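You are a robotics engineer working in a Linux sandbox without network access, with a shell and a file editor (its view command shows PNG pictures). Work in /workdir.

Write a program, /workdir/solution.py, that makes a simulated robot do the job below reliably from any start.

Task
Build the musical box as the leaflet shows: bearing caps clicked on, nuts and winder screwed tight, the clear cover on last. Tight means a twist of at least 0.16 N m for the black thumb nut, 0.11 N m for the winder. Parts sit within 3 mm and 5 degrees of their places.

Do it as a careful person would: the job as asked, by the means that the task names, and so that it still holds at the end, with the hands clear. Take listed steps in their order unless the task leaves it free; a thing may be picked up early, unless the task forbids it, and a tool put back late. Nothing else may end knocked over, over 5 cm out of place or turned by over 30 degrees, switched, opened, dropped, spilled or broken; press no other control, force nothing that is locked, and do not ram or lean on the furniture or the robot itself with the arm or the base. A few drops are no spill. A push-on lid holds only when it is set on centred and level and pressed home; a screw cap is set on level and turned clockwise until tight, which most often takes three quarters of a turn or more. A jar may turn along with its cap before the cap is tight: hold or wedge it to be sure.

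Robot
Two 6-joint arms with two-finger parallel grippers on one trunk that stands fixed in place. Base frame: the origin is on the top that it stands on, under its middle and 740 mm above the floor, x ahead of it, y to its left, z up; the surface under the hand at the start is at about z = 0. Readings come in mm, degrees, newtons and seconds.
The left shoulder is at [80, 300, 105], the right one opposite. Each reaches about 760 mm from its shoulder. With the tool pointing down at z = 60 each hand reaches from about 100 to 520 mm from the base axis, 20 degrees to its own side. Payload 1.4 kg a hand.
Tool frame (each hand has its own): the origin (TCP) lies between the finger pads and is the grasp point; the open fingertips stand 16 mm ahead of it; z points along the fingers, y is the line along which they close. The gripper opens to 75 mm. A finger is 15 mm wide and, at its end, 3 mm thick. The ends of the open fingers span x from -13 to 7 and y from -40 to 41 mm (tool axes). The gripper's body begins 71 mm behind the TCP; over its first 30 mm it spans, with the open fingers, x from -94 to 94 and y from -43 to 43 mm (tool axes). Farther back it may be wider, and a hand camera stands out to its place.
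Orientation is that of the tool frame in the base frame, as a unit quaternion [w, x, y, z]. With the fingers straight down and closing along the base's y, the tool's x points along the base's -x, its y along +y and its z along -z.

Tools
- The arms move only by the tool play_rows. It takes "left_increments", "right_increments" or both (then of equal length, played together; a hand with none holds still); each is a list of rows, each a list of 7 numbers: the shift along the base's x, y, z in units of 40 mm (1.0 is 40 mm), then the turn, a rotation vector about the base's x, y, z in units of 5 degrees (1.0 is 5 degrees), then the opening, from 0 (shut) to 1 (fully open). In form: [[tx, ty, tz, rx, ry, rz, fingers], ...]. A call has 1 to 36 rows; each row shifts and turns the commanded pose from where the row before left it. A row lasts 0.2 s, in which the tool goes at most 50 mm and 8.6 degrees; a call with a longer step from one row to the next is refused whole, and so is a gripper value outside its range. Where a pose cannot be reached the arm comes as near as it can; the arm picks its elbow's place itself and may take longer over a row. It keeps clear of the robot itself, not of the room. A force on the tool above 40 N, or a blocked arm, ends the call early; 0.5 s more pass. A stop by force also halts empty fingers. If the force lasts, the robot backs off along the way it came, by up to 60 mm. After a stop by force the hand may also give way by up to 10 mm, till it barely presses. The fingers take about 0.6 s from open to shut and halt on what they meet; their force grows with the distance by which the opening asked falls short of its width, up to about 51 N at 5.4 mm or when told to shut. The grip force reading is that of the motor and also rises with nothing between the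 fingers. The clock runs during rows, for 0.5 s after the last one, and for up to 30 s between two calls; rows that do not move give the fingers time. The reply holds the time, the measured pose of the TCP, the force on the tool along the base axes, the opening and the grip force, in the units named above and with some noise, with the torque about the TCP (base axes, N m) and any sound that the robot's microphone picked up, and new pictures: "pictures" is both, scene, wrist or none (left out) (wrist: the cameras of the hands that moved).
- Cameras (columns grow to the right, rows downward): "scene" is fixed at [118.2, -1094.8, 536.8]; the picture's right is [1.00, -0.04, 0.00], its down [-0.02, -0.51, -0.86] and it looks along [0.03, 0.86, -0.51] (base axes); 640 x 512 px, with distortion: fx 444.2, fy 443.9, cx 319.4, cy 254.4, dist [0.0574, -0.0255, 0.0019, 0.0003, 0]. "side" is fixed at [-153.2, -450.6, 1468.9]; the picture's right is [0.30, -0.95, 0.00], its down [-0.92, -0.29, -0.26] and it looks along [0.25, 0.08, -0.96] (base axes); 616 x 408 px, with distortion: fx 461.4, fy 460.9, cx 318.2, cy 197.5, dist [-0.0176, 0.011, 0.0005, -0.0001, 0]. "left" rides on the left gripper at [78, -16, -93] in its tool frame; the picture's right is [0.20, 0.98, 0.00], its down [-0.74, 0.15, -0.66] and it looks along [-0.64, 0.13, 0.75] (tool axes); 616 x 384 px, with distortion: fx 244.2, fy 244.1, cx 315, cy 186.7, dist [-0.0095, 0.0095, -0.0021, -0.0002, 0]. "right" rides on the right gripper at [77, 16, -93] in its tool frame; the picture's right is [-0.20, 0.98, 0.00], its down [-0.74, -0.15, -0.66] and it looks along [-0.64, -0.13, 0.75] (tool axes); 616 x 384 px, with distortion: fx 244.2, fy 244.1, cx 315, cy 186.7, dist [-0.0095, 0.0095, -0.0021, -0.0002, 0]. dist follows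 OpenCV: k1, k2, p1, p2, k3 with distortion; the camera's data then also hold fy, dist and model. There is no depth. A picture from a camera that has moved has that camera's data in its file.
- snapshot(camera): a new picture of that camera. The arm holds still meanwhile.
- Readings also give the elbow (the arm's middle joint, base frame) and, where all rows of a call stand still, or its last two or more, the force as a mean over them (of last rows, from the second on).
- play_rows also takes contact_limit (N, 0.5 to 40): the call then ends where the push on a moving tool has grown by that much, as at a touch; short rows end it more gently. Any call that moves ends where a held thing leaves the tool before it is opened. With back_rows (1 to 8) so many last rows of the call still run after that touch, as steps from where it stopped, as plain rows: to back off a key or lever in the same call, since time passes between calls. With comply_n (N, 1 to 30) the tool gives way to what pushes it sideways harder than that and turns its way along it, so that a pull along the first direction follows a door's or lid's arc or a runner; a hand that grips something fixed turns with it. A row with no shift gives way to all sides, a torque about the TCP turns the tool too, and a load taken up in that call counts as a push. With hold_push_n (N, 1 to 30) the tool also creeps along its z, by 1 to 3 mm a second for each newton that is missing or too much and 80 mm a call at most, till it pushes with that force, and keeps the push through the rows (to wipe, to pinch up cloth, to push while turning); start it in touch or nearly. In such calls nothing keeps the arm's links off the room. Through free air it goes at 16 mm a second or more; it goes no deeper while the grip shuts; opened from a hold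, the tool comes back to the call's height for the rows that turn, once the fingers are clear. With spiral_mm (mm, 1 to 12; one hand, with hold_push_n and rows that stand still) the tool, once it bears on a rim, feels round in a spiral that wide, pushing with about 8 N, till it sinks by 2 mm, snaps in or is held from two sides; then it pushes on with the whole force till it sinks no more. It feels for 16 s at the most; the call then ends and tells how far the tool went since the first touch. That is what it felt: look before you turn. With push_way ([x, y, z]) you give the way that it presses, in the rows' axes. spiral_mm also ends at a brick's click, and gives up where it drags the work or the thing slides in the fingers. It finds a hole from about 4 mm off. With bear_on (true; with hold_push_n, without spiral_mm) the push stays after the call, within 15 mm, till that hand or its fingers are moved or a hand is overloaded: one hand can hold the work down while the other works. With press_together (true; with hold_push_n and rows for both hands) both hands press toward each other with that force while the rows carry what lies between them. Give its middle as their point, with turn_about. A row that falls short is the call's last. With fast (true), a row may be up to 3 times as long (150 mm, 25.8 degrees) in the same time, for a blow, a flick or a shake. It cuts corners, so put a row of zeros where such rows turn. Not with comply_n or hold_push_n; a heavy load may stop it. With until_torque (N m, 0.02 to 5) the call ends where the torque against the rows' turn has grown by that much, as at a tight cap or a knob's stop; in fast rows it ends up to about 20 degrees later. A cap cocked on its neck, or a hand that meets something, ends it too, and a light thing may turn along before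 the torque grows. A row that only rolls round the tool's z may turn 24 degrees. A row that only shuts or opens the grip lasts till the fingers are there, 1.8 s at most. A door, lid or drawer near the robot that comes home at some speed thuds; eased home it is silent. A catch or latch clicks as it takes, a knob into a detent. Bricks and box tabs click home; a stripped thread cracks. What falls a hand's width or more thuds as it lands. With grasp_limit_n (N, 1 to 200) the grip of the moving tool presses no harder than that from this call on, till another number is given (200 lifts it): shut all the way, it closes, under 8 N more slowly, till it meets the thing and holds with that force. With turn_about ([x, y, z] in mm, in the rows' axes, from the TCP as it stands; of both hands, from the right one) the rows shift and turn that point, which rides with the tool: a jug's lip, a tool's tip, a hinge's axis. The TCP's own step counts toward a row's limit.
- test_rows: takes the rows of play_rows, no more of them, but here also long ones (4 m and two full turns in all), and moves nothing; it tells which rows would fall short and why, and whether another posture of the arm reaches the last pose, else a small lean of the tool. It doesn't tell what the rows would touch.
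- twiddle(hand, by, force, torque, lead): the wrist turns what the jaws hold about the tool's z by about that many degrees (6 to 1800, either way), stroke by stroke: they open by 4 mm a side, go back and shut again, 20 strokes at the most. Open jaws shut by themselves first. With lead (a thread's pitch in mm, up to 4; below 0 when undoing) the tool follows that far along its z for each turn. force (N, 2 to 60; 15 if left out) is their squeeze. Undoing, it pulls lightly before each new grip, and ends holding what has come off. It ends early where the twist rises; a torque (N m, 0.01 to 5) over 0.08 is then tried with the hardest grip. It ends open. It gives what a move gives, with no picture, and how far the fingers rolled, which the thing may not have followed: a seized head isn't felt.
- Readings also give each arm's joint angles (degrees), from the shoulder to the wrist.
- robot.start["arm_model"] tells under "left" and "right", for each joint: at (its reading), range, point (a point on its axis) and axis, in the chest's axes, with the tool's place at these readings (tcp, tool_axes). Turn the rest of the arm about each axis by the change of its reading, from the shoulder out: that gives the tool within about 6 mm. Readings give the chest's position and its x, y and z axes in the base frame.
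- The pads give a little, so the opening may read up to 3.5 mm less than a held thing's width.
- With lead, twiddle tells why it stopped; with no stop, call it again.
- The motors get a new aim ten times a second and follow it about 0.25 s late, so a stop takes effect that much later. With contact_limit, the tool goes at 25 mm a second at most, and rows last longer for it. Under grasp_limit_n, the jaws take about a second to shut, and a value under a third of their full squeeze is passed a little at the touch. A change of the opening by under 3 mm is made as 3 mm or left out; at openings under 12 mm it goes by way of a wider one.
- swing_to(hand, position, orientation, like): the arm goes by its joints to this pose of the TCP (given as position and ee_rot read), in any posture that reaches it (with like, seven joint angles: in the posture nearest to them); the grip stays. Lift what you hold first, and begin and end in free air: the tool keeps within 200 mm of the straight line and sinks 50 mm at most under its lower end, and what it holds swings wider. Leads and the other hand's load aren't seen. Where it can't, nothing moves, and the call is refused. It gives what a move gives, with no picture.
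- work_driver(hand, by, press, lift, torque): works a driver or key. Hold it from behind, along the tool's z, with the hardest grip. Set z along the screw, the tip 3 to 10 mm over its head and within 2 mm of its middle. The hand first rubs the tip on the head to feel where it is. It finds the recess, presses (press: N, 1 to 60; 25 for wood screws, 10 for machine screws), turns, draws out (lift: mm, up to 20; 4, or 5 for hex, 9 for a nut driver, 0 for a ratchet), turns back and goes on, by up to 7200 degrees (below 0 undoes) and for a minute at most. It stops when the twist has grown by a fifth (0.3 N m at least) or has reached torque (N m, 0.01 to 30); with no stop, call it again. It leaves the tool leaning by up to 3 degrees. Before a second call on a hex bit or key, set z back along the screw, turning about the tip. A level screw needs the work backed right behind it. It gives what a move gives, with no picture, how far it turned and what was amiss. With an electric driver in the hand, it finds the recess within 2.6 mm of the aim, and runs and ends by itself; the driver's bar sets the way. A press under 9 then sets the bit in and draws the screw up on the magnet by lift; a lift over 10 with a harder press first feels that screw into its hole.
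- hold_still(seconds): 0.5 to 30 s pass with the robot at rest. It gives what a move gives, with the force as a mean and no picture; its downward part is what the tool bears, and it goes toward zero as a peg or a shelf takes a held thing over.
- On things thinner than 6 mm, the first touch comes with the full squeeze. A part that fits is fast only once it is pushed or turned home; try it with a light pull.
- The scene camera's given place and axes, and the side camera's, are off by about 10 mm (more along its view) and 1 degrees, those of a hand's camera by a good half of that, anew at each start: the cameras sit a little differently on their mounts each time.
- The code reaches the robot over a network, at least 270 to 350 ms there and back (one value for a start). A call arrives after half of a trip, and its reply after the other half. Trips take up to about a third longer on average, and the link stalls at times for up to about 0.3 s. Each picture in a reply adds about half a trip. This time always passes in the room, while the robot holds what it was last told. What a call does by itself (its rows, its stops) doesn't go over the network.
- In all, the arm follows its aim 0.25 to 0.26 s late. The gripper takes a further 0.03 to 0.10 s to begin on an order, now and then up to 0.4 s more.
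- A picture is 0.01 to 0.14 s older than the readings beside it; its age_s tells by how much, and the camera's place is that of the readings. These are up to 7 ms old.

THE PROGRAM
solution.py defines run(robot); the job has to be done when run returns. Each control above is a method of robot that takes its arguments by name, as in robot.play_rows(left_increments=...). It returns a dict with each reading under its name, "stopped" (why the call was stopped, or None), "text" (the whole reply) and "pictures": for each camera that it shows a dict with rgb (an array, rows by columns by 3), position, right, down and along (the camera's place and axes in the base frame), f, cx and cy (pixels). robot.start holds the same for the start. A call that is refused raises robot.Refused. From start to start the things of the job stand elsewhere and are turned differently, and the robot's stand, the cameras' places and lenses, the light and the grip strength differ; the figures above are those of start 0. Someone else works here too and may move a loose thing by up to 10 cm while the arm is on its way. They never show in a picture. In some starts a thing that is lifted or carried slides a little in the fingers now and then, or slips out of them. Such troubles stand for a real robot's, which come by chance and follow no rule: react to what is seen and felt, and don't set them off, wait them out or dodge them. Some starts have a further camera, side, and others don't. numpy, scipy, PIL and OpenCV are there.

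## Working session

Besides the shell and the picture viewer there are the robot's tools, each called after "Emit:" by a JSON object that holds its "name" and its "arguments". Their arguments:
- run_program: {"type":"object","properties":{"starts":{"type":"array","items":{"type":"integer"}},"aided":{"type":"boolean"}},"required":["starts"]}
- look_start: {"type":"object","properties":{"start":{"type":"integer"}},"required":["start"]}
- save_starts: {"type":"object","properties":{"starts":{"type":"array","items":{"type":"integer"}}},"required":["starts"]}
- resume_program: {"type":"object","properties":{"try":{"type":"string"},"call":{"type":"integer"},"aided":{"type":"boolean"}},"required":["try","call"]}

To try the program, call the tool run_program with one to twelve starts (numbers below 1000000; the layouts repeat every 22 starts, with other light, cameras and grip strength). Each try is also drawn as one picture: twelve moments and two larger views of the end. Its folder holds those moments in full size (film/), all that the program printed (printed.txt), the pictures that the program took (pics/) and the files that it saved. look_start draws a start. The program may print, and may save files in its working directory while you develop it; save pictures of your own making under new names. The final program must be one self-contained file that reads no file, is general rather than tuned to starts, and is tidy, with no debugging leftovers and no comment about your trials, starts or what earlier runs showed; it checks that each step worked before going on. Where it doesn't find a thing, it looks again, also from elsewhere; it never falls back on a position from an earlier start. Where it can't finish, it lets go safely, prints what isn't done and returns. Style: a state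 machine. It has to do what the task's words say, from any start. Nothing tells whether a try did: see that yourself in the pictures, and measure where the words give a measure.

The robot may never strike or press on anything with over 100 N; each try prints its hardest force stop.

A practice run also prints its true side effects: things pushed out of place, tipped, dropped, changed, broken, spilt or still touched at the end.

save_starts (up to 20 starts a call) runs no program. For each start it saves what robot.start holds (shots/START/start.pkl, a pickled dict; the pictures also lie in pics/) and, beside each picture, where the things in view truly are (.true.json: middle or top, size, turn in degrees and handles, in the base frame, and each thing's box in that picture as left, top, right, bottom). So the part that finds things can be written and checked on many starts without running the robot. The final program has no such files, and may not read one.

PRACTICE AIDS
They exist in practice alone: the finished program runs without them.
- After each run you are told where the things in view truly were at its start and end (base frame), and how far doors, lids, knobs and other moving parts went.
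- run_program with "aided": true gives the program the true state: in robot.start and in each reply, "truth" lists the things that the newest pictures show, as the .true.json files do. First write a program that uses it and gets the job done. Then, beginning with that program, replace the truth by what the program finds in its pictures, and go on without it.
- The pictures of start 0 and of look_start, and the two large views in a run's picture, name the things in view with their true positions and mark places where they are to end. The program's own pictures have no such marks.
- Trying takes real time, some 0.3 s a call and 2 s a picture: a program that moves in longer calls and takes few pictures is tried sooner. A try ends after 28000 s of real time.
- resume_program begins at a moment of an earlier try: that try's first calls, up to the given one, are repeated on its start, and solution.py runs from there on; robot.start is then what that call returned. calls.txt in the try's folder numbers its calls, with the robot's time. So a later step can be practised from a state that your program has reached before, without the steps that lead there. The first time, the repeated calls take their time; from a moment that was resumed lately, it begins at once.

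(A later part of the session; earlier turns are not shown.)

View /workdir/v/a.png

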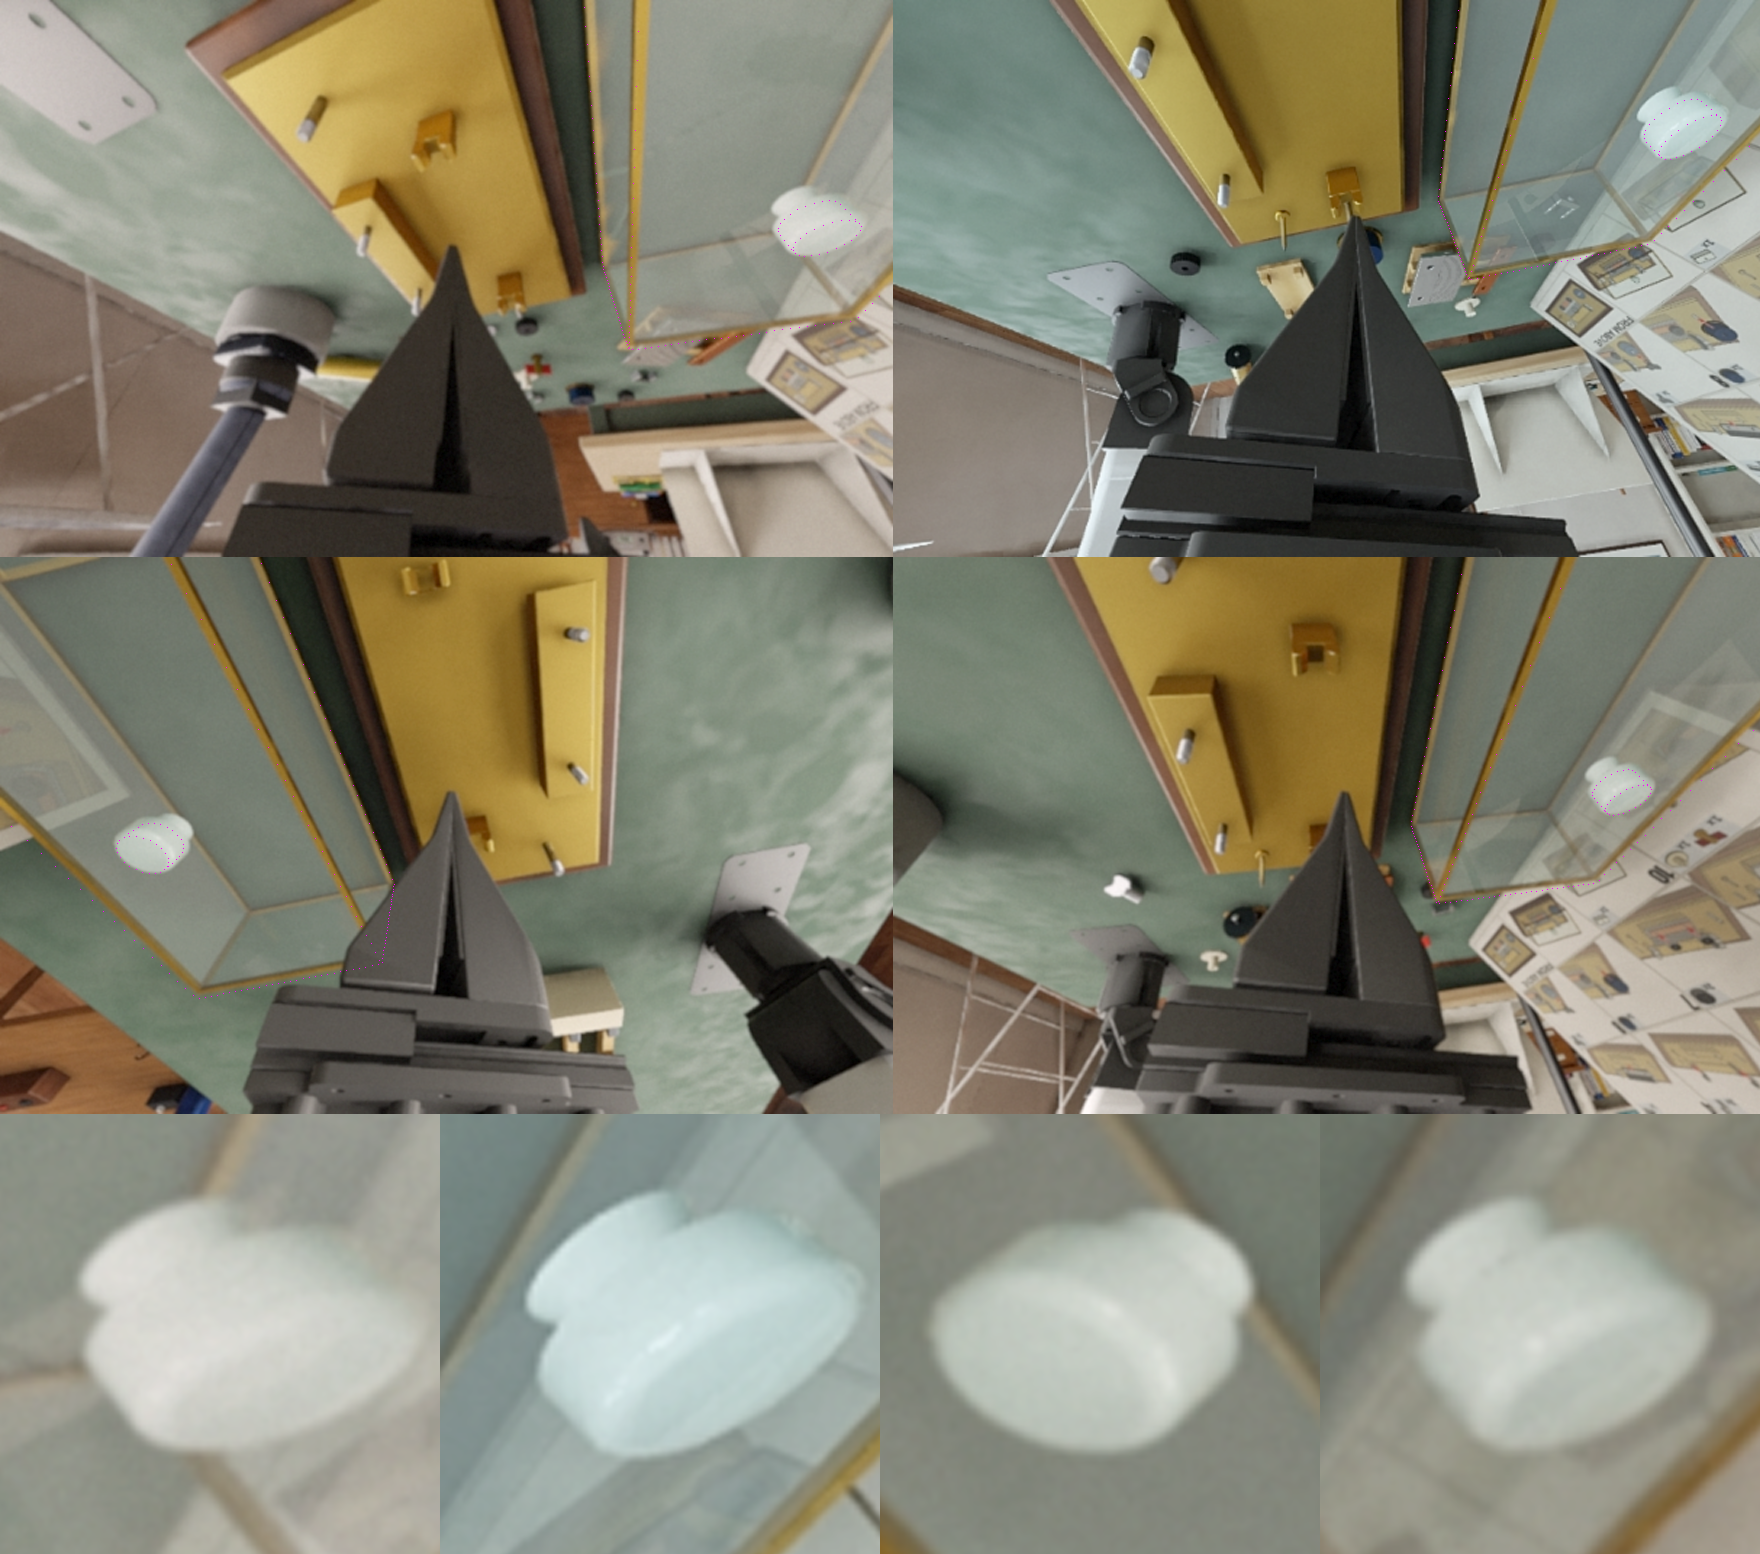

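```bash
cd /workdir && ls && wc -l src/*.py && cat src/a_geom.py src/b_shape.py src/c_models.py
```

```text
ba2.py
ba_base.py
dev.py
dump.py
dv.py
exp1.py
fing.py
fing2.py
fing3.py
m2.py
mont.py
old
parts.py
pics
runs
shots
solution.py
src
start0
t1.py
t10.py
t11.py
t2.py
t3.py
t4.py
t5.py
t6.py
t7.py
t8b.py
t9.py
truth.py
v
  135 src/a_geom.py
   85 src/b_shape.py
   38 src/c_models.py
   17 src/cam.py
  205 src/d_vision.py
  159 src/e_belief.py
   34 src/edge.py
   33 src/exp0.py
   59 src/kin.py
   72 src/shape.py
  837 total
import math

import cv2
import numpy as np
from scipy.spatial import ConvexHull
from scipy.spatial.transform import Rotation

# ---------------------------------------------------------------- geometry (mm, degrees)

X, Y, Z = np.eye(3)
DOWN = np.diag([-1.0, 1.0, -1.0])


def spin(vector):
    return Rotation.from_rotvec(np.asarray(vector, float), degrees=True).as_matrix()


def spin_of(R):
    return Rotation.from_matrix(R).as_rotvec(degrees=True)


def about(axis, angle):
    c, s = math.cos(math.radians(angle)), math.sin(math.radians(angle))
    i, j = (axis + 1) % 3, (axis + 2) % 3
    R = np.eye(3)
    R[i, i], R[i, j], R[j, i], R[j, j] = c, -s, s, c
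    return R


def pose(R=None, p=(0, 0, 0)):
    T = np.eye(4)
    T[:3, 3] = p
    if R is not None:
        T[:3, :3] = R
    return T


def shift(x=0.0, y=0.0, z=0.0):
    return pose(None, (x, y, z))


def flat(x, y, z, yaw):
    return pose(about(2, yaw), (x, y, z))


def inv(T):
    return pose(T[:3, :3].T, -T[:3, :3].T @ T[:3, 3])


def apply(T, points):
    return np.asarray(points, float) @ T[:3, :3].T + T[:3, 3]


def twist(six):
    return pose(spin(six[3:]), six[:3])


def twist_of(T):
    return np.r_[T[:3, 3], spin_of(T[:3, :3])]


def adjoint(T):
    """Carries a small twist from the frame T into the frame that T is given in."""
    A = np.zeros((6, 6))
    A[:3, :3] = A[3:, 3:] = T[:3, :3]
    A[:3, 3:] = np.cross(T[:3, 3], T[:3, :3].T).T * math.pi / 180
    return A


def bearing(v):
    return math.degrees(math.atan2(v[1], v[0]))


def wrap(angle):
    return (angle + 180) % 360 - 180


def angle_between(a, b):
    return math.degrees(math.atan2(np.linalg.norm(np.cross(a, b)), np.dot(a, b)))


def facing(yaw, pitch=0.0):
    """Tool axes: camera behind when looking along yaw, fingers leaning forward by pitch."""
    return about(2, yaw) @ about(1, -pitch) @ DOWN


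# ---------------------------------------------------------------- kinematics

JOINT_RANGE = np.array([[-148, 173], [-88, 118], [2, 175], [-88, 88], [2, 178], [-118, 118]], float)
COLUMN = np.array([60.0, -300.0, 105.0])
SHOULDER, UPPER_ARM, FOREARM, WRIST, HAND = 20.0, 264.0, (-60.0, 0.0, 245.0), 74.0, (-44.0, 0.0, -166.0)


def mirrored(T, side):
    """The left arm (side -1) is the mirror image of the right one (side 1)."""
    m = np.array([1.0, side, 1.0, 1.0])
    return T * np.outer(m, m)


def links(q, side):
    """The frames behind the six joints, and the tool's."""
    steps = [pose(about(2, q[0]), COLUMN), pose(about(1, q[1]), (SHOULDER, 0, 0)), pose(about(1, q[2]), (0, 0, UPPER_ARM)),
             pose(about(1, q[3] - 180), FOREARM), pose(about(0, 90 - q[4]), (0, 0, -WRIST)), pose(about(2, -q[5])),
             pose(DOWN, HAND)]
    frames, T = [], np.eye(4)
    for step in steps:
        T = T @ step
        frames.append(mirrored(T, side))
    return frames


def joints_for(T, side):
    """The joint angles that put the tool at T, or None if it is too far or too near."""
    T = mirrored(T, side)
    wrist = T[:3, 3] + T[:3, :3] @ (HAND[0], 0, HAND[2]) - COLUMN
    q0 = bearing(wrist)
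    R = about(2, -q0) @ T[:3, :3]
    swing = math.degrees(math.asin(np.clip(R[1, 2], -1, 1)))
    pitch = math.atan2(R[0, 2], -R[2, 2])
    r = math.hypot(wrist[0], wrist[1]) - SHOULDER - WRIST * math.sin(pitch)
    h = wrist[2] + WRIST * math.cos(pitch)
    forearm = math.hypot(FOREARM[0], FOREARM[2])
    c = (r * r + h * h - UPPER_ARM ** 2 - forearm ** 2) / (2 * UPPER_ARM * forearm)
    if abs(c) > 1:
        return None
    bend = math.acos(c)
    q1 = 90 - math.degrees(math.atan2(h, r) + math.atan2(forearm * math.sin(bend), UPPER_ARM + forearm * c))
    q2 = math.degrees(bend + math.atan2(-FOREARM[0], FOREARM[2]))
    roll = (about(1, -math.degrees(pitch)) @ about(0, swing) @ DOWN).T @ R
    return np.array([q0, q1, q2, wrap(180 - q1 - q2 - math.degrees(pitch)), 90 - swing, bearing(roll[:, 0])])


def leeway(q):
    """Degrees that the joints have left to their nearest limit."""
    return -99.0 if q is None else float(np.minimum(q - JOINT_RANGE[:, 0], JOINT_RANGE[:, 1] - q).min())


# ---------------------------------------------------------------- solid models

def box(x0, x1, y0, y1, z0, z1):
    return np.array([[x, y, z] for x in (x0, x1) for y in (y0, y1) for z in (z0, z1)], float)


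def slab(half_x, half_y, z0, z1):
    return box(-half_x, half_x, -half_y, half_y, z0, z1)


def lathe(profile, x=0.0, y=0.0):
    """Corners of a convex body turned about z; profile holds (radius, z) pairs."""
    a = np.arange(24) * math.pi / 12
    return np.vstack([np.c_[x + 1.004 * r * np.cos(a), y + 1.004 * r * np.sin(a), 0 * a + z] for r, z in profile])


def rod(radius, z0, z1, x=0.0, y=0.0):
    return lathe([(radius, z0), (radius, z1)], x, y)


def prism(outline, y0, y1):
    """Corners of an outline in the x-z plane, drawn out along y."""
    return np.array([[x, y, z] for x, z in outline for y in (y0, y1)], float)


class Shape:
    """A union of convex solids, each with a colour, and points strewn along its edges.

    holes are (x, y, z, radius) of round openings in faces that look up."""

    def __init__(self, solids, holes=(), step=1.5):
        self.solids = [np.asarray(corners, float) for _, corners in solids]
        self.colours = [colour for colour, _ in solids]
        planes, self.first, edges = [], [], []
        for k, v in enumerate(self.solids):
            hull = ConvexHull(v)
            eq = hull.equations
            self.first.append(len(planes))
            planes += list(eq[np.unique(np.round(eq, 4) + 0.0, axis=0, return_index=True)[1]])
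            for i, (corners, neighbours) in enumerate(zip(hull.simplices, hull.neighbors)):
                for c, j in enumerate(neighbours):
                    cos = eq[i, :3] @ eq[j, :3]
                    if j > i and cos < 0.99999:
                        edges.append((v[corners[c - 1]], v[corners[c - 2]], eq[i, :3], eq[j, :3], cos < 0.93, k))
        for k, (x, y, z, radius) in enumerate(holes):
            v = lathe([(radius, z)], x, y)[::2]
            edges += [(v[i - 1], v[i], Z, Z, True, len(solids) + k) for i in range(len(v))]
        rows = []
        for a, b, n1, n2, crease, k in edges:
            length = np.linalg.norm(b - a)
            count = max(1, round(length / max(step, length / 30)))
            weight = min(1.0, length / count / step)
            rows += [np.r_[a + (b - a) * (i + 0.5) / count, (b - a) / length, n1, n2, crease, weight, k] for i in range(count)]
        rows = np.array(rows)
        self.points, self.tangents, self.normals = rows[:, 0:3], rows[:, 3:6], (rows[:, 6:9], rows[:, 9:12])
        self.crease, self.weights, self.owner = rows[:, 12] > 0, rows[:, 13], rows[:, 14].astype(int)
        self.colours = np.array(self.colours + [""] * len(holes))
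        self.planes = np.array(planes, np.float32)
        self.corners = np.vstack(self.solids)
        self.centre = (self.corners.min(0) + self.corners.max(0)) / 2
        self.radius = float(np.linalg.norm(self.corners - self.centre, axis=1).max())

    def distance(self, points):
        """A lower bound of each point's distance from the shape, negative inside it."""
        d = np.float32(points) @ self.planes[:, :3].T + self.planes[:, 3]
        return np.maximum.reduceat(d, self.first, axis=1).min(1)

    def hides(self, points, eye, slack):
        """Which of the points the shape, shrunk by slack, hides from the eye."""
        at_point = np.float32(points) @ self.planes[:, :3].T + (self.planes[:, 3] + np.float32(slack))
        change = at_point - (self.planes[:, :3] @ np.float32(eye) + self.planes[:, 3] + np.float32(slack))
        change[np.abs(change) < 1e-6] = 1e-6
        t = at_point / change
        enter = np.maximum.reduceat(np.where(change > 0, t, 0), self.first, axis=1)
        leave = np.minimum.reduceat(np.where(change > 0, 1, t), self.first, axis=1)
        return (np.maximum(enter, 0) < np.minimum(leave, 1)).any(1)

    def edges_from(self, eye):
        """The edge points that face the eye, and which of them lie on a solid's outline."""
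        front = [((eye - self.points) * n).sum(1) > 0 for n in self.normals]
        outline = front[0] != front[1]
        index = np.nonzero(outline | (front[0] & self.crease))[0]
        return index, outline[index]


# ---------------------------------------------------------------- the gripper

FINGER_TIP = 16.0
FINGER = {"a": (7.2, -0.5, 13.6), "b": (7.3, 2.5, 14.7), "c": (-4.4, 0.1, 14.9), "d": (-17.2, 0.1, 0.8), "e": (-47.6, 2.2, -32.8),
          "f": (6.7, 3.3, -55.0), "g": (7.3, 7.15, -12.4), "h": (7.1, 22.85, -49.8)}
FINGER_END = np.array([FINGER[k] for k in "abcdg"] + [(-4.4, 2.4, 14.9), (-17.2, 2.6, 0.8), (7.1, 0.6, -12.4), (-28, 0.9, -11.5)])
FINGER_ROOT = np.array([FINGER[k] for k in "efgh"] + [(7.1, 0.6, -12.4), (-28, 0.9, -11.5), (-28, 3, -11.5), (-50, 14, -50),
                                                      (8, 25, -62), (8, 3, -62), (-70, 3, -62), (-70, 18, -62)])
FINGER_SHAPES = {s: Shape([("", FINGER_END * (1, s, 1)), ("", FINGER_ROOT * (1, s, 1))], step=20) for s in (1, -1)}
PALM = Shape([("", box(-94, 17, -62, 62, -100, -61))], step=50)


def gripper_blockers(gap):
    """The parts of the gripper that hide things from its camera, placed in the tool's frame."""
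    return [(FINGER_SHAPES[s], shift(y=s * gap / 2)) for s in (1, -1)] + [(PALM, np.eye(4))]


class FingerLines:
    """The fingers' outlines as their camera sees them when they are wide open."""

    def __init__(self, gap):
        rows = []
        for s in (1, -1):
            for line in ("ab", "ac", "cd", "de", "bg", "gh"):
                a, b = (np.array(FINGER[k]) * (1, s, 1) + (0, s * gap / 2, 0) for k in line)
                length = np.linalg.norm(b - a)
                outward = (1, 0, 1) if line == "ab" else (0, s if line[0] in "bg" else -s, 0)
                count = max(3, int(length / 1.2))
                rows += [np.r_[a + (b - a) * (i + 0.8) / (count + 0.6), (b - a) / length, outward] for i in range(count)]
        rows = np.array(rows)
        self.points, self.tangents, self.normals = rows[:, :3], rows[:, 3:6], (rows[:, 6:], rows[:, 6:])
        self.weights, self.owner, self.colours = np.ones(len(rows)), np.zeros(len(rows), int), np.array([""])
        self.centre, self.radius = np.zeros(3), -10.0

    def edges_from(self, eye):
        return np.arange(len(self.points)), np.ones(len(self.points), bool)
```

```bash
cd /workdir && cat src/d_vision.py src/e_belief.py
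```

```text
# ---------------------------------------------------------------- pictures

COLOURS = ["thing", "brass", "walnut", "blue", "red", "copper", "pine", "paper"]


def ramp(value, low, high):
    return np.clip((value - low) / (high - low), 0, 1)


class Picture:
    """One picture of a hand's camera, with its edge and colour maps."""

    def __init__(self, data, arm):
        self.arm, self.joints, self.gap, self.load = arm, arm.joints, arm.gap, arm.load
        self.rgb = np.asarray(data["rgb"])
        self.height, self.width = self.rgb.shape[:2]
        self.K = np.array([[data["f"], 0, data["cx"]], [0, data.get("fy", data["f"]), data["cy"]], [0, 0, 1]], float)
        self.dist = np.array(data.get("dist", np.zeros(5)), float)
        smooth = cv2.GaussianBlur(np.float32(self.rgb / 255) ** 0.75 * 255, (0, 0), 0.7)
        self.gx = cv2.Scharr(smooth, cv2.CV_32F, 1, 0) / 32
        self.gy = cv2.Scharr(smooth, cv2.CV_32F, 0, 1) / 32
        self.grain = 0.5 + 2.0 * float(np.percentile(np.linalg.norm(self.gx[::4, ::4], axis=2), 30))
        self.colour = self.colour_maps()
        self.pyramid = None

    def colour_maps(self):
        """How much each pixel looks like each material; the green table sets the white balance."""
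        log = np.log(cv2.GaussianBlur(np.float32(self.rgb), (0, 0), 1.0) + 8)
        red, blue = log[..., 0] - log[..., 1], log[..., 2] - log[..., 1]
        green = (red < -0.09) & (red > -0.4) & (blue < 0) & (blue > -0.3) & (log[..., 1] > 3.7)
        r0, b0, l0 = (np.median(v[green]) for v in (red, blue, log[..., 1])) if green.mean() > 0.02 else (-0.2, -0.11, 4.7)
        red, blue, self.light = red - r0, blue - b0, log[..., 1] - l0
        self.red, self.blue = red, blue
        warm = ramp(red, 0.12, 0.22)
        maps = {"thing": np.maximum(ramp(red / -r0, 0.35, 0.7), ramp(np.abs(blue), 0.15, 0.25)),
                "brass": warm * ramp(-blue - 1.2 * (red - 0.2), 0.08, 0.22),
                "walnut": ramp(red, 0.35, 0.5) * ramp(blue + 0.5 * red, -0.05, 0.08),
                "blue": ramp(blue, 0.25, 0.4),
                "red": ramp(red + blue, 0.55, 0.75) * ramp(red, 0.7, 0.9),
                "copper": ramp(red, 0.5, 0.62) * ramp(-blue, 0.1, 0.22),
                "pine": warm * ramp(-blue, 0.03, 0.1) * ramp(blue, -0.5, -0.35) * ramp(-red, -0.55, -0.45),
                "paper": ramp(red / -r0, 0.5, 0.8) * ramp(self.light, 0.15, 0.35)}
        return np.stack([maps[name] for name in COLOURS], -1).astype(np.float32)

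    def maps(self, level):
        """Edges by their direction (8 channels) and the colours, blurred over 2 ** level pixels."""
        if self.pyramid is None:
            xx, yy, xy = (self.gx ** 2).sum(2), (self.gy ** 2).sum(2), (self.gx * self.gy).sum(2)
            total = xx + yy + 1e-6
            strength = total / (total + (3 * self.grain) ** 2)
            c, s = (xx - yy) / total, 2 * xy / total
            edges = np.stack([strength * np.maximum(0, c * math.cos(a) + s * math.sin(a)) ** 3
                              for a in np.arange(8) * math.pi / 4], -1).astype(np.float32)
            edges = cv2.GaussianBlur(edges - cv2.blur(edges, (21, 21)), (0, 0), 0.8)
            self.pyramid = [np.concatenate([edges, self.colour], -1)]
        while len(self.pyramid) <= level:
            self.pyramid.append(cv2.pyrDown(self.pyramid[-1]))
        return self.pyramid[level]

    def pixels(self, points):
        """Where points in the camera's frame show."""
        depth = np.maximum(points[..., 2], 1.0)
        x, y = np.clip(points[..., 0] / depth, -2, 2), np.clip(points[..., 1] / depth, -2, 2)
        k1, k2, p1, p2, k3 = self.dist
        r = x * x + y * y
        gain = 1 + r * (k1 + r * (k2 + r * k3))
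        return np.stack([self.K[0, 0] * (x * gain + 2 * p1 * x * y + p2 * (r + 2 * x * x)) + self.K[0, 2],
                         self.K[1, 1] * (y * gain + p1 * (r + 2 * y * y) + 2 * p2 * x * y) + self.K[1, 2]], -1)

    def rays(self, uv):
        flat_rays = cv2.undistortPoints(np.asarray(uv, float).reshape(-1, 1, 2), self.K, self.dist).reshape(-1, 2)
        return np.c_[flat_rays, np.ones(len(flat_rays))]

    def inside(self, uv, border=4):
        return (uv.min(-1) > border) & (uv[..., 0] < self.width - 1 - border) & (uv[..., 1] < self.height - 1 - border)

    def edges_near(self, uv, normals, reach):
        """Places (pixels along the normals) and strengths of the edges near some points."""
        t = np.arange(-reach - 2, reach + 2.01)
        at = np.float32(uv[:, None] + t[None, :, None] * normals[:, None])
        gx, gy = (cv2.remap(g, at[..., 0], at[..., 1], cv2.INTER_LINEAR) for g in (self.gx, self.gy))
        nx, ny = normals[:, 0, None, None], normals[:, 1, None, None]
        g = np.linalg.norm(gx * nx + gy * ny, axis=2)
        across = np.linalg.norm(gy * nx - gx * ny, axis=2)[:, 1:-1]
        a, b, c = g[:, :-2], g[:, 1:-1], g[:, 2:]
        peak = (b > a) & (b >= c) & (b > self.grain) & (across < 0.7 * b + 0.5 * self.grain)
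        place = t[1:-1] + 0.5 * (a - c) / np.minimum(a - 2 * b + c, -1e-6)
        strength = b * b / (b * b + (2.5 * self.grain) ** 2) * np.minimum(b / 8, 1) ** 0.5
        return np.where(peak, place, 0), np.where(peak, strength, 0)


class Outline:
    """The edge points of a shape that a picture shows, with the shape at T in the camera's frame.

    others are the (shape, pose in the camera's frame) pairs that may stand in the way."""

    def __init__(self, picture, shape, T, others, most=2000):
        index, outer = shape.edges_from(inv(T)[:3, 3])
        whole = shape.weights[index].sum()
        skip = 1 + len(index) // most
        index, outer = index[::skip], outer[::skip]
        P = apply(T, shape.points[index])
        keep = (P[:, 2] > 15) & picture.inside(picture.pixels(P))
        for blocker, place, slack in [(shape, T, 0.2)] + [(s, p, -1.0) for s, p in others]:
            centre = apply(place, blocker.centre)
            along = P @ centre / (P * P).sum(1)
            near = keep & (np.linalg.norm(P * np.clip(along, 0, 1)[:, None] - centre, axis=1) < blocker.radius + 2)
            if near.any():
                back = inv(place)
                keep[near] = ~blocker.hides(apply(back, P[near]), back[:3, 3], slack)
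        self.index, self.outer, P = index[keep], outer[keep], P[keep]
        self.points, self.colours = shape.points[self.index], shape.colours[shape.owner[self.index]]
        self.uv = picture.pixels(P)
        self.slope = np.stack([(picture.pixels(P + 0.01 * axis) - self.uv) / 0.01 for axis in T[:3, :3].T], -1)
        tangent = np.einsum("nij,nj->ni", self.slope, shape.tangents[self.index])
        scale = np.linalg.norm(tangent, axis=1) + 1e-9
        self.normals = tangent[:, ::-1] * (-1, 1) / scale[:, None]
        outward = np.einsum("nij,nj->ni", self.slope, shape.normals[0][self.index] + shape.normals[1][self.index])
        self.normals *= np.where((outward * self.normals).sum(1) < 0, -1, 1)[:, None]
        self.weights = shape.weights[self.index] * np.minimum(1, scale / 1.5) * np.where(self.outer, 1, 0.6)
        self.share = skip * shape.weights[self.index].sum() / max(whole, 1e-9)

    def jacobian(self):
        """Pixels that each point moves along its normal for a twist of the shape."""
        g = np.einsum("ni,nij->nj", self.normals, self.slope)
        return np.c_[g, np.cross(self.points, g) * math.pi / 180]


def search(picture, shape, T, spread, others):
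    """The twist within spread (a covariance) at which the shape's edges and colours fit best."""
    random = np.random.default_rng(0)
    best, cloud, stiffness = np.zeros(6), spread, np.linalg.inv(spread + 1e-4 * np.eye(6))
    for _ in range(9):
        seen = Outline(picture, shape, T @ twist(best), others, 400)
        if len(seen.index) < 8:
            break
        A = seen.jacobian()
        wobble = math.sqrt(np.mean(((A @ cloud) * A).sum(1)))
        if wobble < 0.9:
            break
        level = int(np.clip(math.log2(wobble / 1.6), 0, 4))
        values, vectors = np.linalg.eigh(cloud)
        tries = best + random.standard_normal((500, 6)) * np.sqrt(np.maximum(values, 0)) @ vectors.T
        P = np.einsum("kij,nj->kni", T[:3, :3] @ spin(tries[:, 3:]), seen.points) + apply(T, tries[:, :3])[:, None]
        uv = picture.pixels(P) / 2 ** level
        maps = picture.maps(level)

        def read(at, channel):
            at = np.rint(at).astype(int)
            return maps[np.clip(at[..., 1], 0, len(maps) - 1), np.clip(at[..., 0], 0, maps.shape[1] - 1), channel]

        direction = np.rint(np.arctan2(seen.normals[:, 1], seen.normals[:, 0]) / (math.pi / 8)).astype(int) % 8
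        channel = np.array([8 + COLOURS.index(c) if c else 0 for c in seen.colours])
        reach = seen.normals * (1.5 if level else 2.0)
        contrast = (read(uv - reach, channel) - read(uv + reach, channel)) * (seen.outer & (channel > 0))
        score = (read(uv, direction) * 1.5 ** level + 0.6 * contrast) @ seen.weights / seen.weights.sum()
        score -= 0.003 * ((tries @ stiffness) * tries).sum(1)
        top = tries[np.argsort(-score)[:30]]
        rank = 1 / np.arange(2, 32)
        best = rank @ top / rank.sum()
        cloud = 0.8 * np.cov(top.T) + 0.15 * cloud
    return best


class Fit:
    """A shape's pose settled on a picture's edges, beginning at T @ twist(begin).

    spread is the covariance about T that was known before."""

    def __init__(self, picture, shape, T, spread, others, begin=np.zeros(6)):
        stiffness = np.linalg.inv(spread + 1e-4 * np.eye(6))
        self.move, self.support, self.contrast, self.share = np.array(begin, float), 0.0, 0.0, 0.0
        self.information, self.pull = np.zeros((6, 6)), np.zeros(6)
        for reach, blur in ((4, 1.8), (3, 1.1), (2, 0.7)):
            self.T = T @ twist(self.move)
            seen = Outline(picture, shape, self.T, others)
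            if len(seen.index) < 8:
                return
            A = np.c_[seen.jacobian(), seen.outer]
            places, strengths = picture.edges_near(seen.uv, seen.normals, reach)
            step = np.zeros(7)
            for _ in range(4):
                vote = strengths * np.exp(-0.5 * ((places - (A @ step)[:, None]) / blur) ** 2)
                votes = vote.sum(1)
                found = votes / (votes + 0.15)
                weighted = A.T * (seen.weights * found / (0.5 + blur * blur))
                H, g = weighted @ A, weighted @ ((vote * places).sum(1) / (votes + 1e-9))
                H[6, 6] += 1 / 0.25 ** 2
                prior = np.zeros((7, 7))
                prior[:6, :6] = stiffness
                step = np.linalg.solve(H + prior, g - np.r_[stiffness @ self.move, 0])
            self.information = H[:6, :6] - np.outer(H[:6, 6], H[6, :6]) / H[6, 6]
            self.pull = g[:6] - H[:6, 6] * g[6] / H[6, 6] + self.information @ self.move
            self.move = self.move + step[:6]
        self.T, self.share = T @ twist(self.move), seen.share
        self.support = float(seen.weights @ found / seen.weights.sum())
        self.surprise = math.sqrt(self.move @ stiffness @ self.move)
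        tinted = seen.outer & (seen.colours != "")
        if tinted.any():
            channel = [COLOURS.index(c) for c in seen.colours[tinted]]
            inner, outer = (np.rint(seen.uv[tinted] + s * seen.normals[tinted]).astype(int) for s in (-2, 3))
            difference = picture.colour[inner[:, 1], inner[:, 0], channel] - picture.colour[outer[:, 1], outer[:, 0], channel]
            self.contrast = float(np.average(difference, weights=seen.weights[tinted] + 1e-9))


# ---------------------------------------------------------------- what is believed: a Kalman filter over the arms' errors and the things' poses

def variance(*sigmas):
    return np.diag(np.square(np.array(sigmas, float)))


class Body:
    """A thing with its pose: in the base frame, or in the tool's frame while an arm holds it."""

    def __init__(self, name, shape, slot):
        self.name, self.shape, self.slot = name, shape, slot
        self.T, self.holder, self.seat = None, None, None


class Belief:
    """Each arm has errors of its joints' zeros, a sag, errors of its camera's mount and of its own stand,
    and a rest that holds near one posture only."""

    JOINTS, MOUNT, LOCAL, STAND = slice(0, 9), slice(9, 15), slice(15, 21), slice(21, 27)
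    ARM_SPREAD = variance(0.8, 1.0, 1.2, 2.5, 2.0, 3.0, 0.5, 0.5, 0.5, 7, 5, 7, 0.4, 0.4, 0.4,
                          0.6, 0.6, 0.6, 0.2, 0.2, 0.2, 9, 5, 5, 0.7, 0.8, 0.1)

    def __init__(self):
        self.x, self.P = np.zeros(0), np.zeros((0, 0))
        self.bodies, self.base = [], None

    def allot(self, spread):
        slot = slice(len(self.x), len(self.x) + len(spread))
        self.x, self.P = np.pad(self.x, (0, len(spread))), np.pad(self.P, (0, len(spread)))
        self.P[slot, slot] = spread
        return slot

    def add(self, name, shape):
        self.bodies.append(Body(name, shape, self.allot(np.zeros((6, 6)))))
        return self.bodies[-1]

    def put(self, body, T, spread, holder=None):
        """Forgets what was known of a body; spread is given along the axes of the frame that T is in."""
        body.T, body.holder, body.seat = T, holder, None
        turned = adjoint(pose(T[:3, :3].T))
        self.P[body.slot], self.P[:, body.slot] = 0, 0
        self.P[body.slot, body.slot] = turned @ spread @ turned.T

    def part(self, arm, which):
        return slice(arm.slot.start + which.start, arm.slot.start + which.stop)

    @staticmethod
    def joint_errors(q):
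        """How each joint's error follows from the zeros and the sag in the posture q."""
        frames = links(q, 1)
        out = about(2, q[0])[:, 0]
        ahead = [(apply(frames[-1], (-30, 0, -100)) - frames[i][:3, 3]) @ out for i in (1, 2, 3)]
        return np.c_[np.eye(6), np.pad(np.diag(ahead) / 400, ((1, 2), (0, 0)))]

    def true_joints(self, arm, q):
        return q + self.joint_errors(q) @ self.x[arm.slot][self.JOINTS]

    def stand(self, arm):
        return arm.foot @ twist(self.x[arm.slot][self.STAND]) @ inv(arm.foot)

    def tool(self, arm, q):
        """Where the tool truly is when the joints read q."""
        return self.stand(arm) @ links(self.true_joints(arm, q), arm.side)[-1] @ twist(self.x[arm.slot][self.LOCAL])

    def reading_for(self, arm, T):
        """The joint readings at which the tool truly is at T."""
        true = joints_for(inv(self.stand(arm)) @ T @ inv(twist(self.x[arm.slot][self.LOCAL])), arm.side)
        if true is None:
            return None
        q = true
        for _ in range(2):
            q = q + true - self.true_joints(arm, q)
        return q

    def mount(self, arm):
        return twist(self.x[arm.slot][self.MOUNT]) @ arm.mount

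    def camera(self, picture):
        return self.tool(picture.arm, picture.joints) @ self.mount(picture.arm)

    def where(self, body):
        if body.seat is not None:
            return self.base.T @ body.seat
        return body.T if body.holder is None else self.tool(body.holder, body.holder.joints) @ body.T

    def travel(self, arm, q):
        """The arm is now in the posture q: the farther it went, the less of the local error holds."""
        kept = math.exp(-np.abs((q - arm.believed_at) * (1, 1, 1, 0.7, 0.7, 0.4)).max() / 30)
        local = self.part(arm, self.LOCAL)
        self.x[local] *= kept
        self.P[local] *= kept
        self.P[:, local] *= kept
        self.P[local, local] += (1 - kept * kept) * self.ARM_SPREAD[self.LOCAL, self.LOCAL]
        arm.believed_at = q

    def expect(self, picture, T, slot=None, held=False):
        """A pose T (in the tool's frame if held) as the camera should see it, and how that depends on the state."""
        arm, H = picture.arm, np.zeros((6, len(self.x)))
        in_tool = T if held else inv(self.tool(arm, picture.joints)) @ T
        H[:, self.part(arm, self.MOUNT)] = -adjoint(inv(in_tool))
        if slot is not None:
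            H[:, slot] = np.eye(6)
        if not held:
            frames = links(self.true_joints(arm, picture.joints), arm.side)
            axes = np.array([f[:3, a] * s for f, a, s in zip(frames, (2, 1, 1, 1, 0, 2), (arm.side, 1, 1, 1, -arm.side, -arm.side))])
            screws = np.c_[np.cross([f[:3, 3] for f in frames[:6]], axes) * math.pi / 180, axes].T
            H[:, self.part(arm, self.STAND)] = -adjoint(inv(T) @ arm.foot)
            H[:, self.part(arm, self.JOINTS)] = -adjoint(inv(T) @ self.stand(arm)) @ screws @ self.joint_errors(picture.joints)
            H[:, self.part(arm, self.LOCAL)] = -adjoint(inv(in_tool))
        return inv(self.mount(arm)) @ in_tool, H

    def blockers(self, picture, but=None):
        """All that may hide something in the picture, placed in the camera's frame."""
        arm = picture.arm
        from_tool, from_world = inv(self.mount(arm)), inv(self.camera(picture))
        found = [(shape, from_tool @ T) for shape, T in gripper_blockers(picture.gap)]
        for body in self.bodies:
            if body is not but and body.T is not None and body.name != "cover":
                found.append((body.shape, from_tool @ body.T if body.holder is arm else from_world @ self.where(body)))
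        return found

    def measure(self, picture, body, slack=None):
        """Fits a body to a picture near where it is expected; slack widens the expectation."""
        T, H = self.expect(picture, body.T, body.slot, body.holder is picture.arm)
        spread = H @ self.P @ H.T + (0 if slack is None else slack)
        others = self.blockers(picture, body)
        fit = Fit(picture, body.shape, T, spread, others, search(picture, body.shape, T, spread, others))
        fit.H = H
        return fit

    def learn(self, fit):
        """Takes a fit in, allowing for the models' own errors."""
        sight = inv(fit.T)[:3, 3]
        rough = variance(0.12, 0.12, 0.12, 0.08, 0.08, 0.08)
        rough[:3, :3] += np.outer(sight, sight) * 0.003 ** 2
        soften = np.linalg.inv(np.eye(6) + fit.information @ rough)
        information, PH = soften @ fit.information, self.P @ fit.H.T
        gain = PH @ np.linalg.inv(np.eye(6) + information @ fit.H @ PH)
        self.x += gain @ soften @ fit.pull
        self.P -= gain @ information @ PH.T
        self.P = (self.P + self.P.T) / 2
        for body in self.bodies:
            if body.T is not None:
                body.T = body.T @ twist(self.x[body.slot])
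            self.x[body.slot] = 0

    def see_fingers(self, picture):
        """Finds how the camera sits on its mount from where the open fingers show."""
        lines = FingerLines(picture.gap)
        T, H = self.expect(picture, np.eye(4), held=True)
        spread = H @ self.P @ H.T
        fits = [Fit(picture, lines, T, spread, (), search(picture, lines, T, spread * wider, ())) for wider in (1, 1.5, 2.5)]
        fit = max(fits, key=lambda f: f.support)
        fit.H = H
        if fit.support > 0.6:
            self.learn(fit)
        return fit.support > 0.6
```

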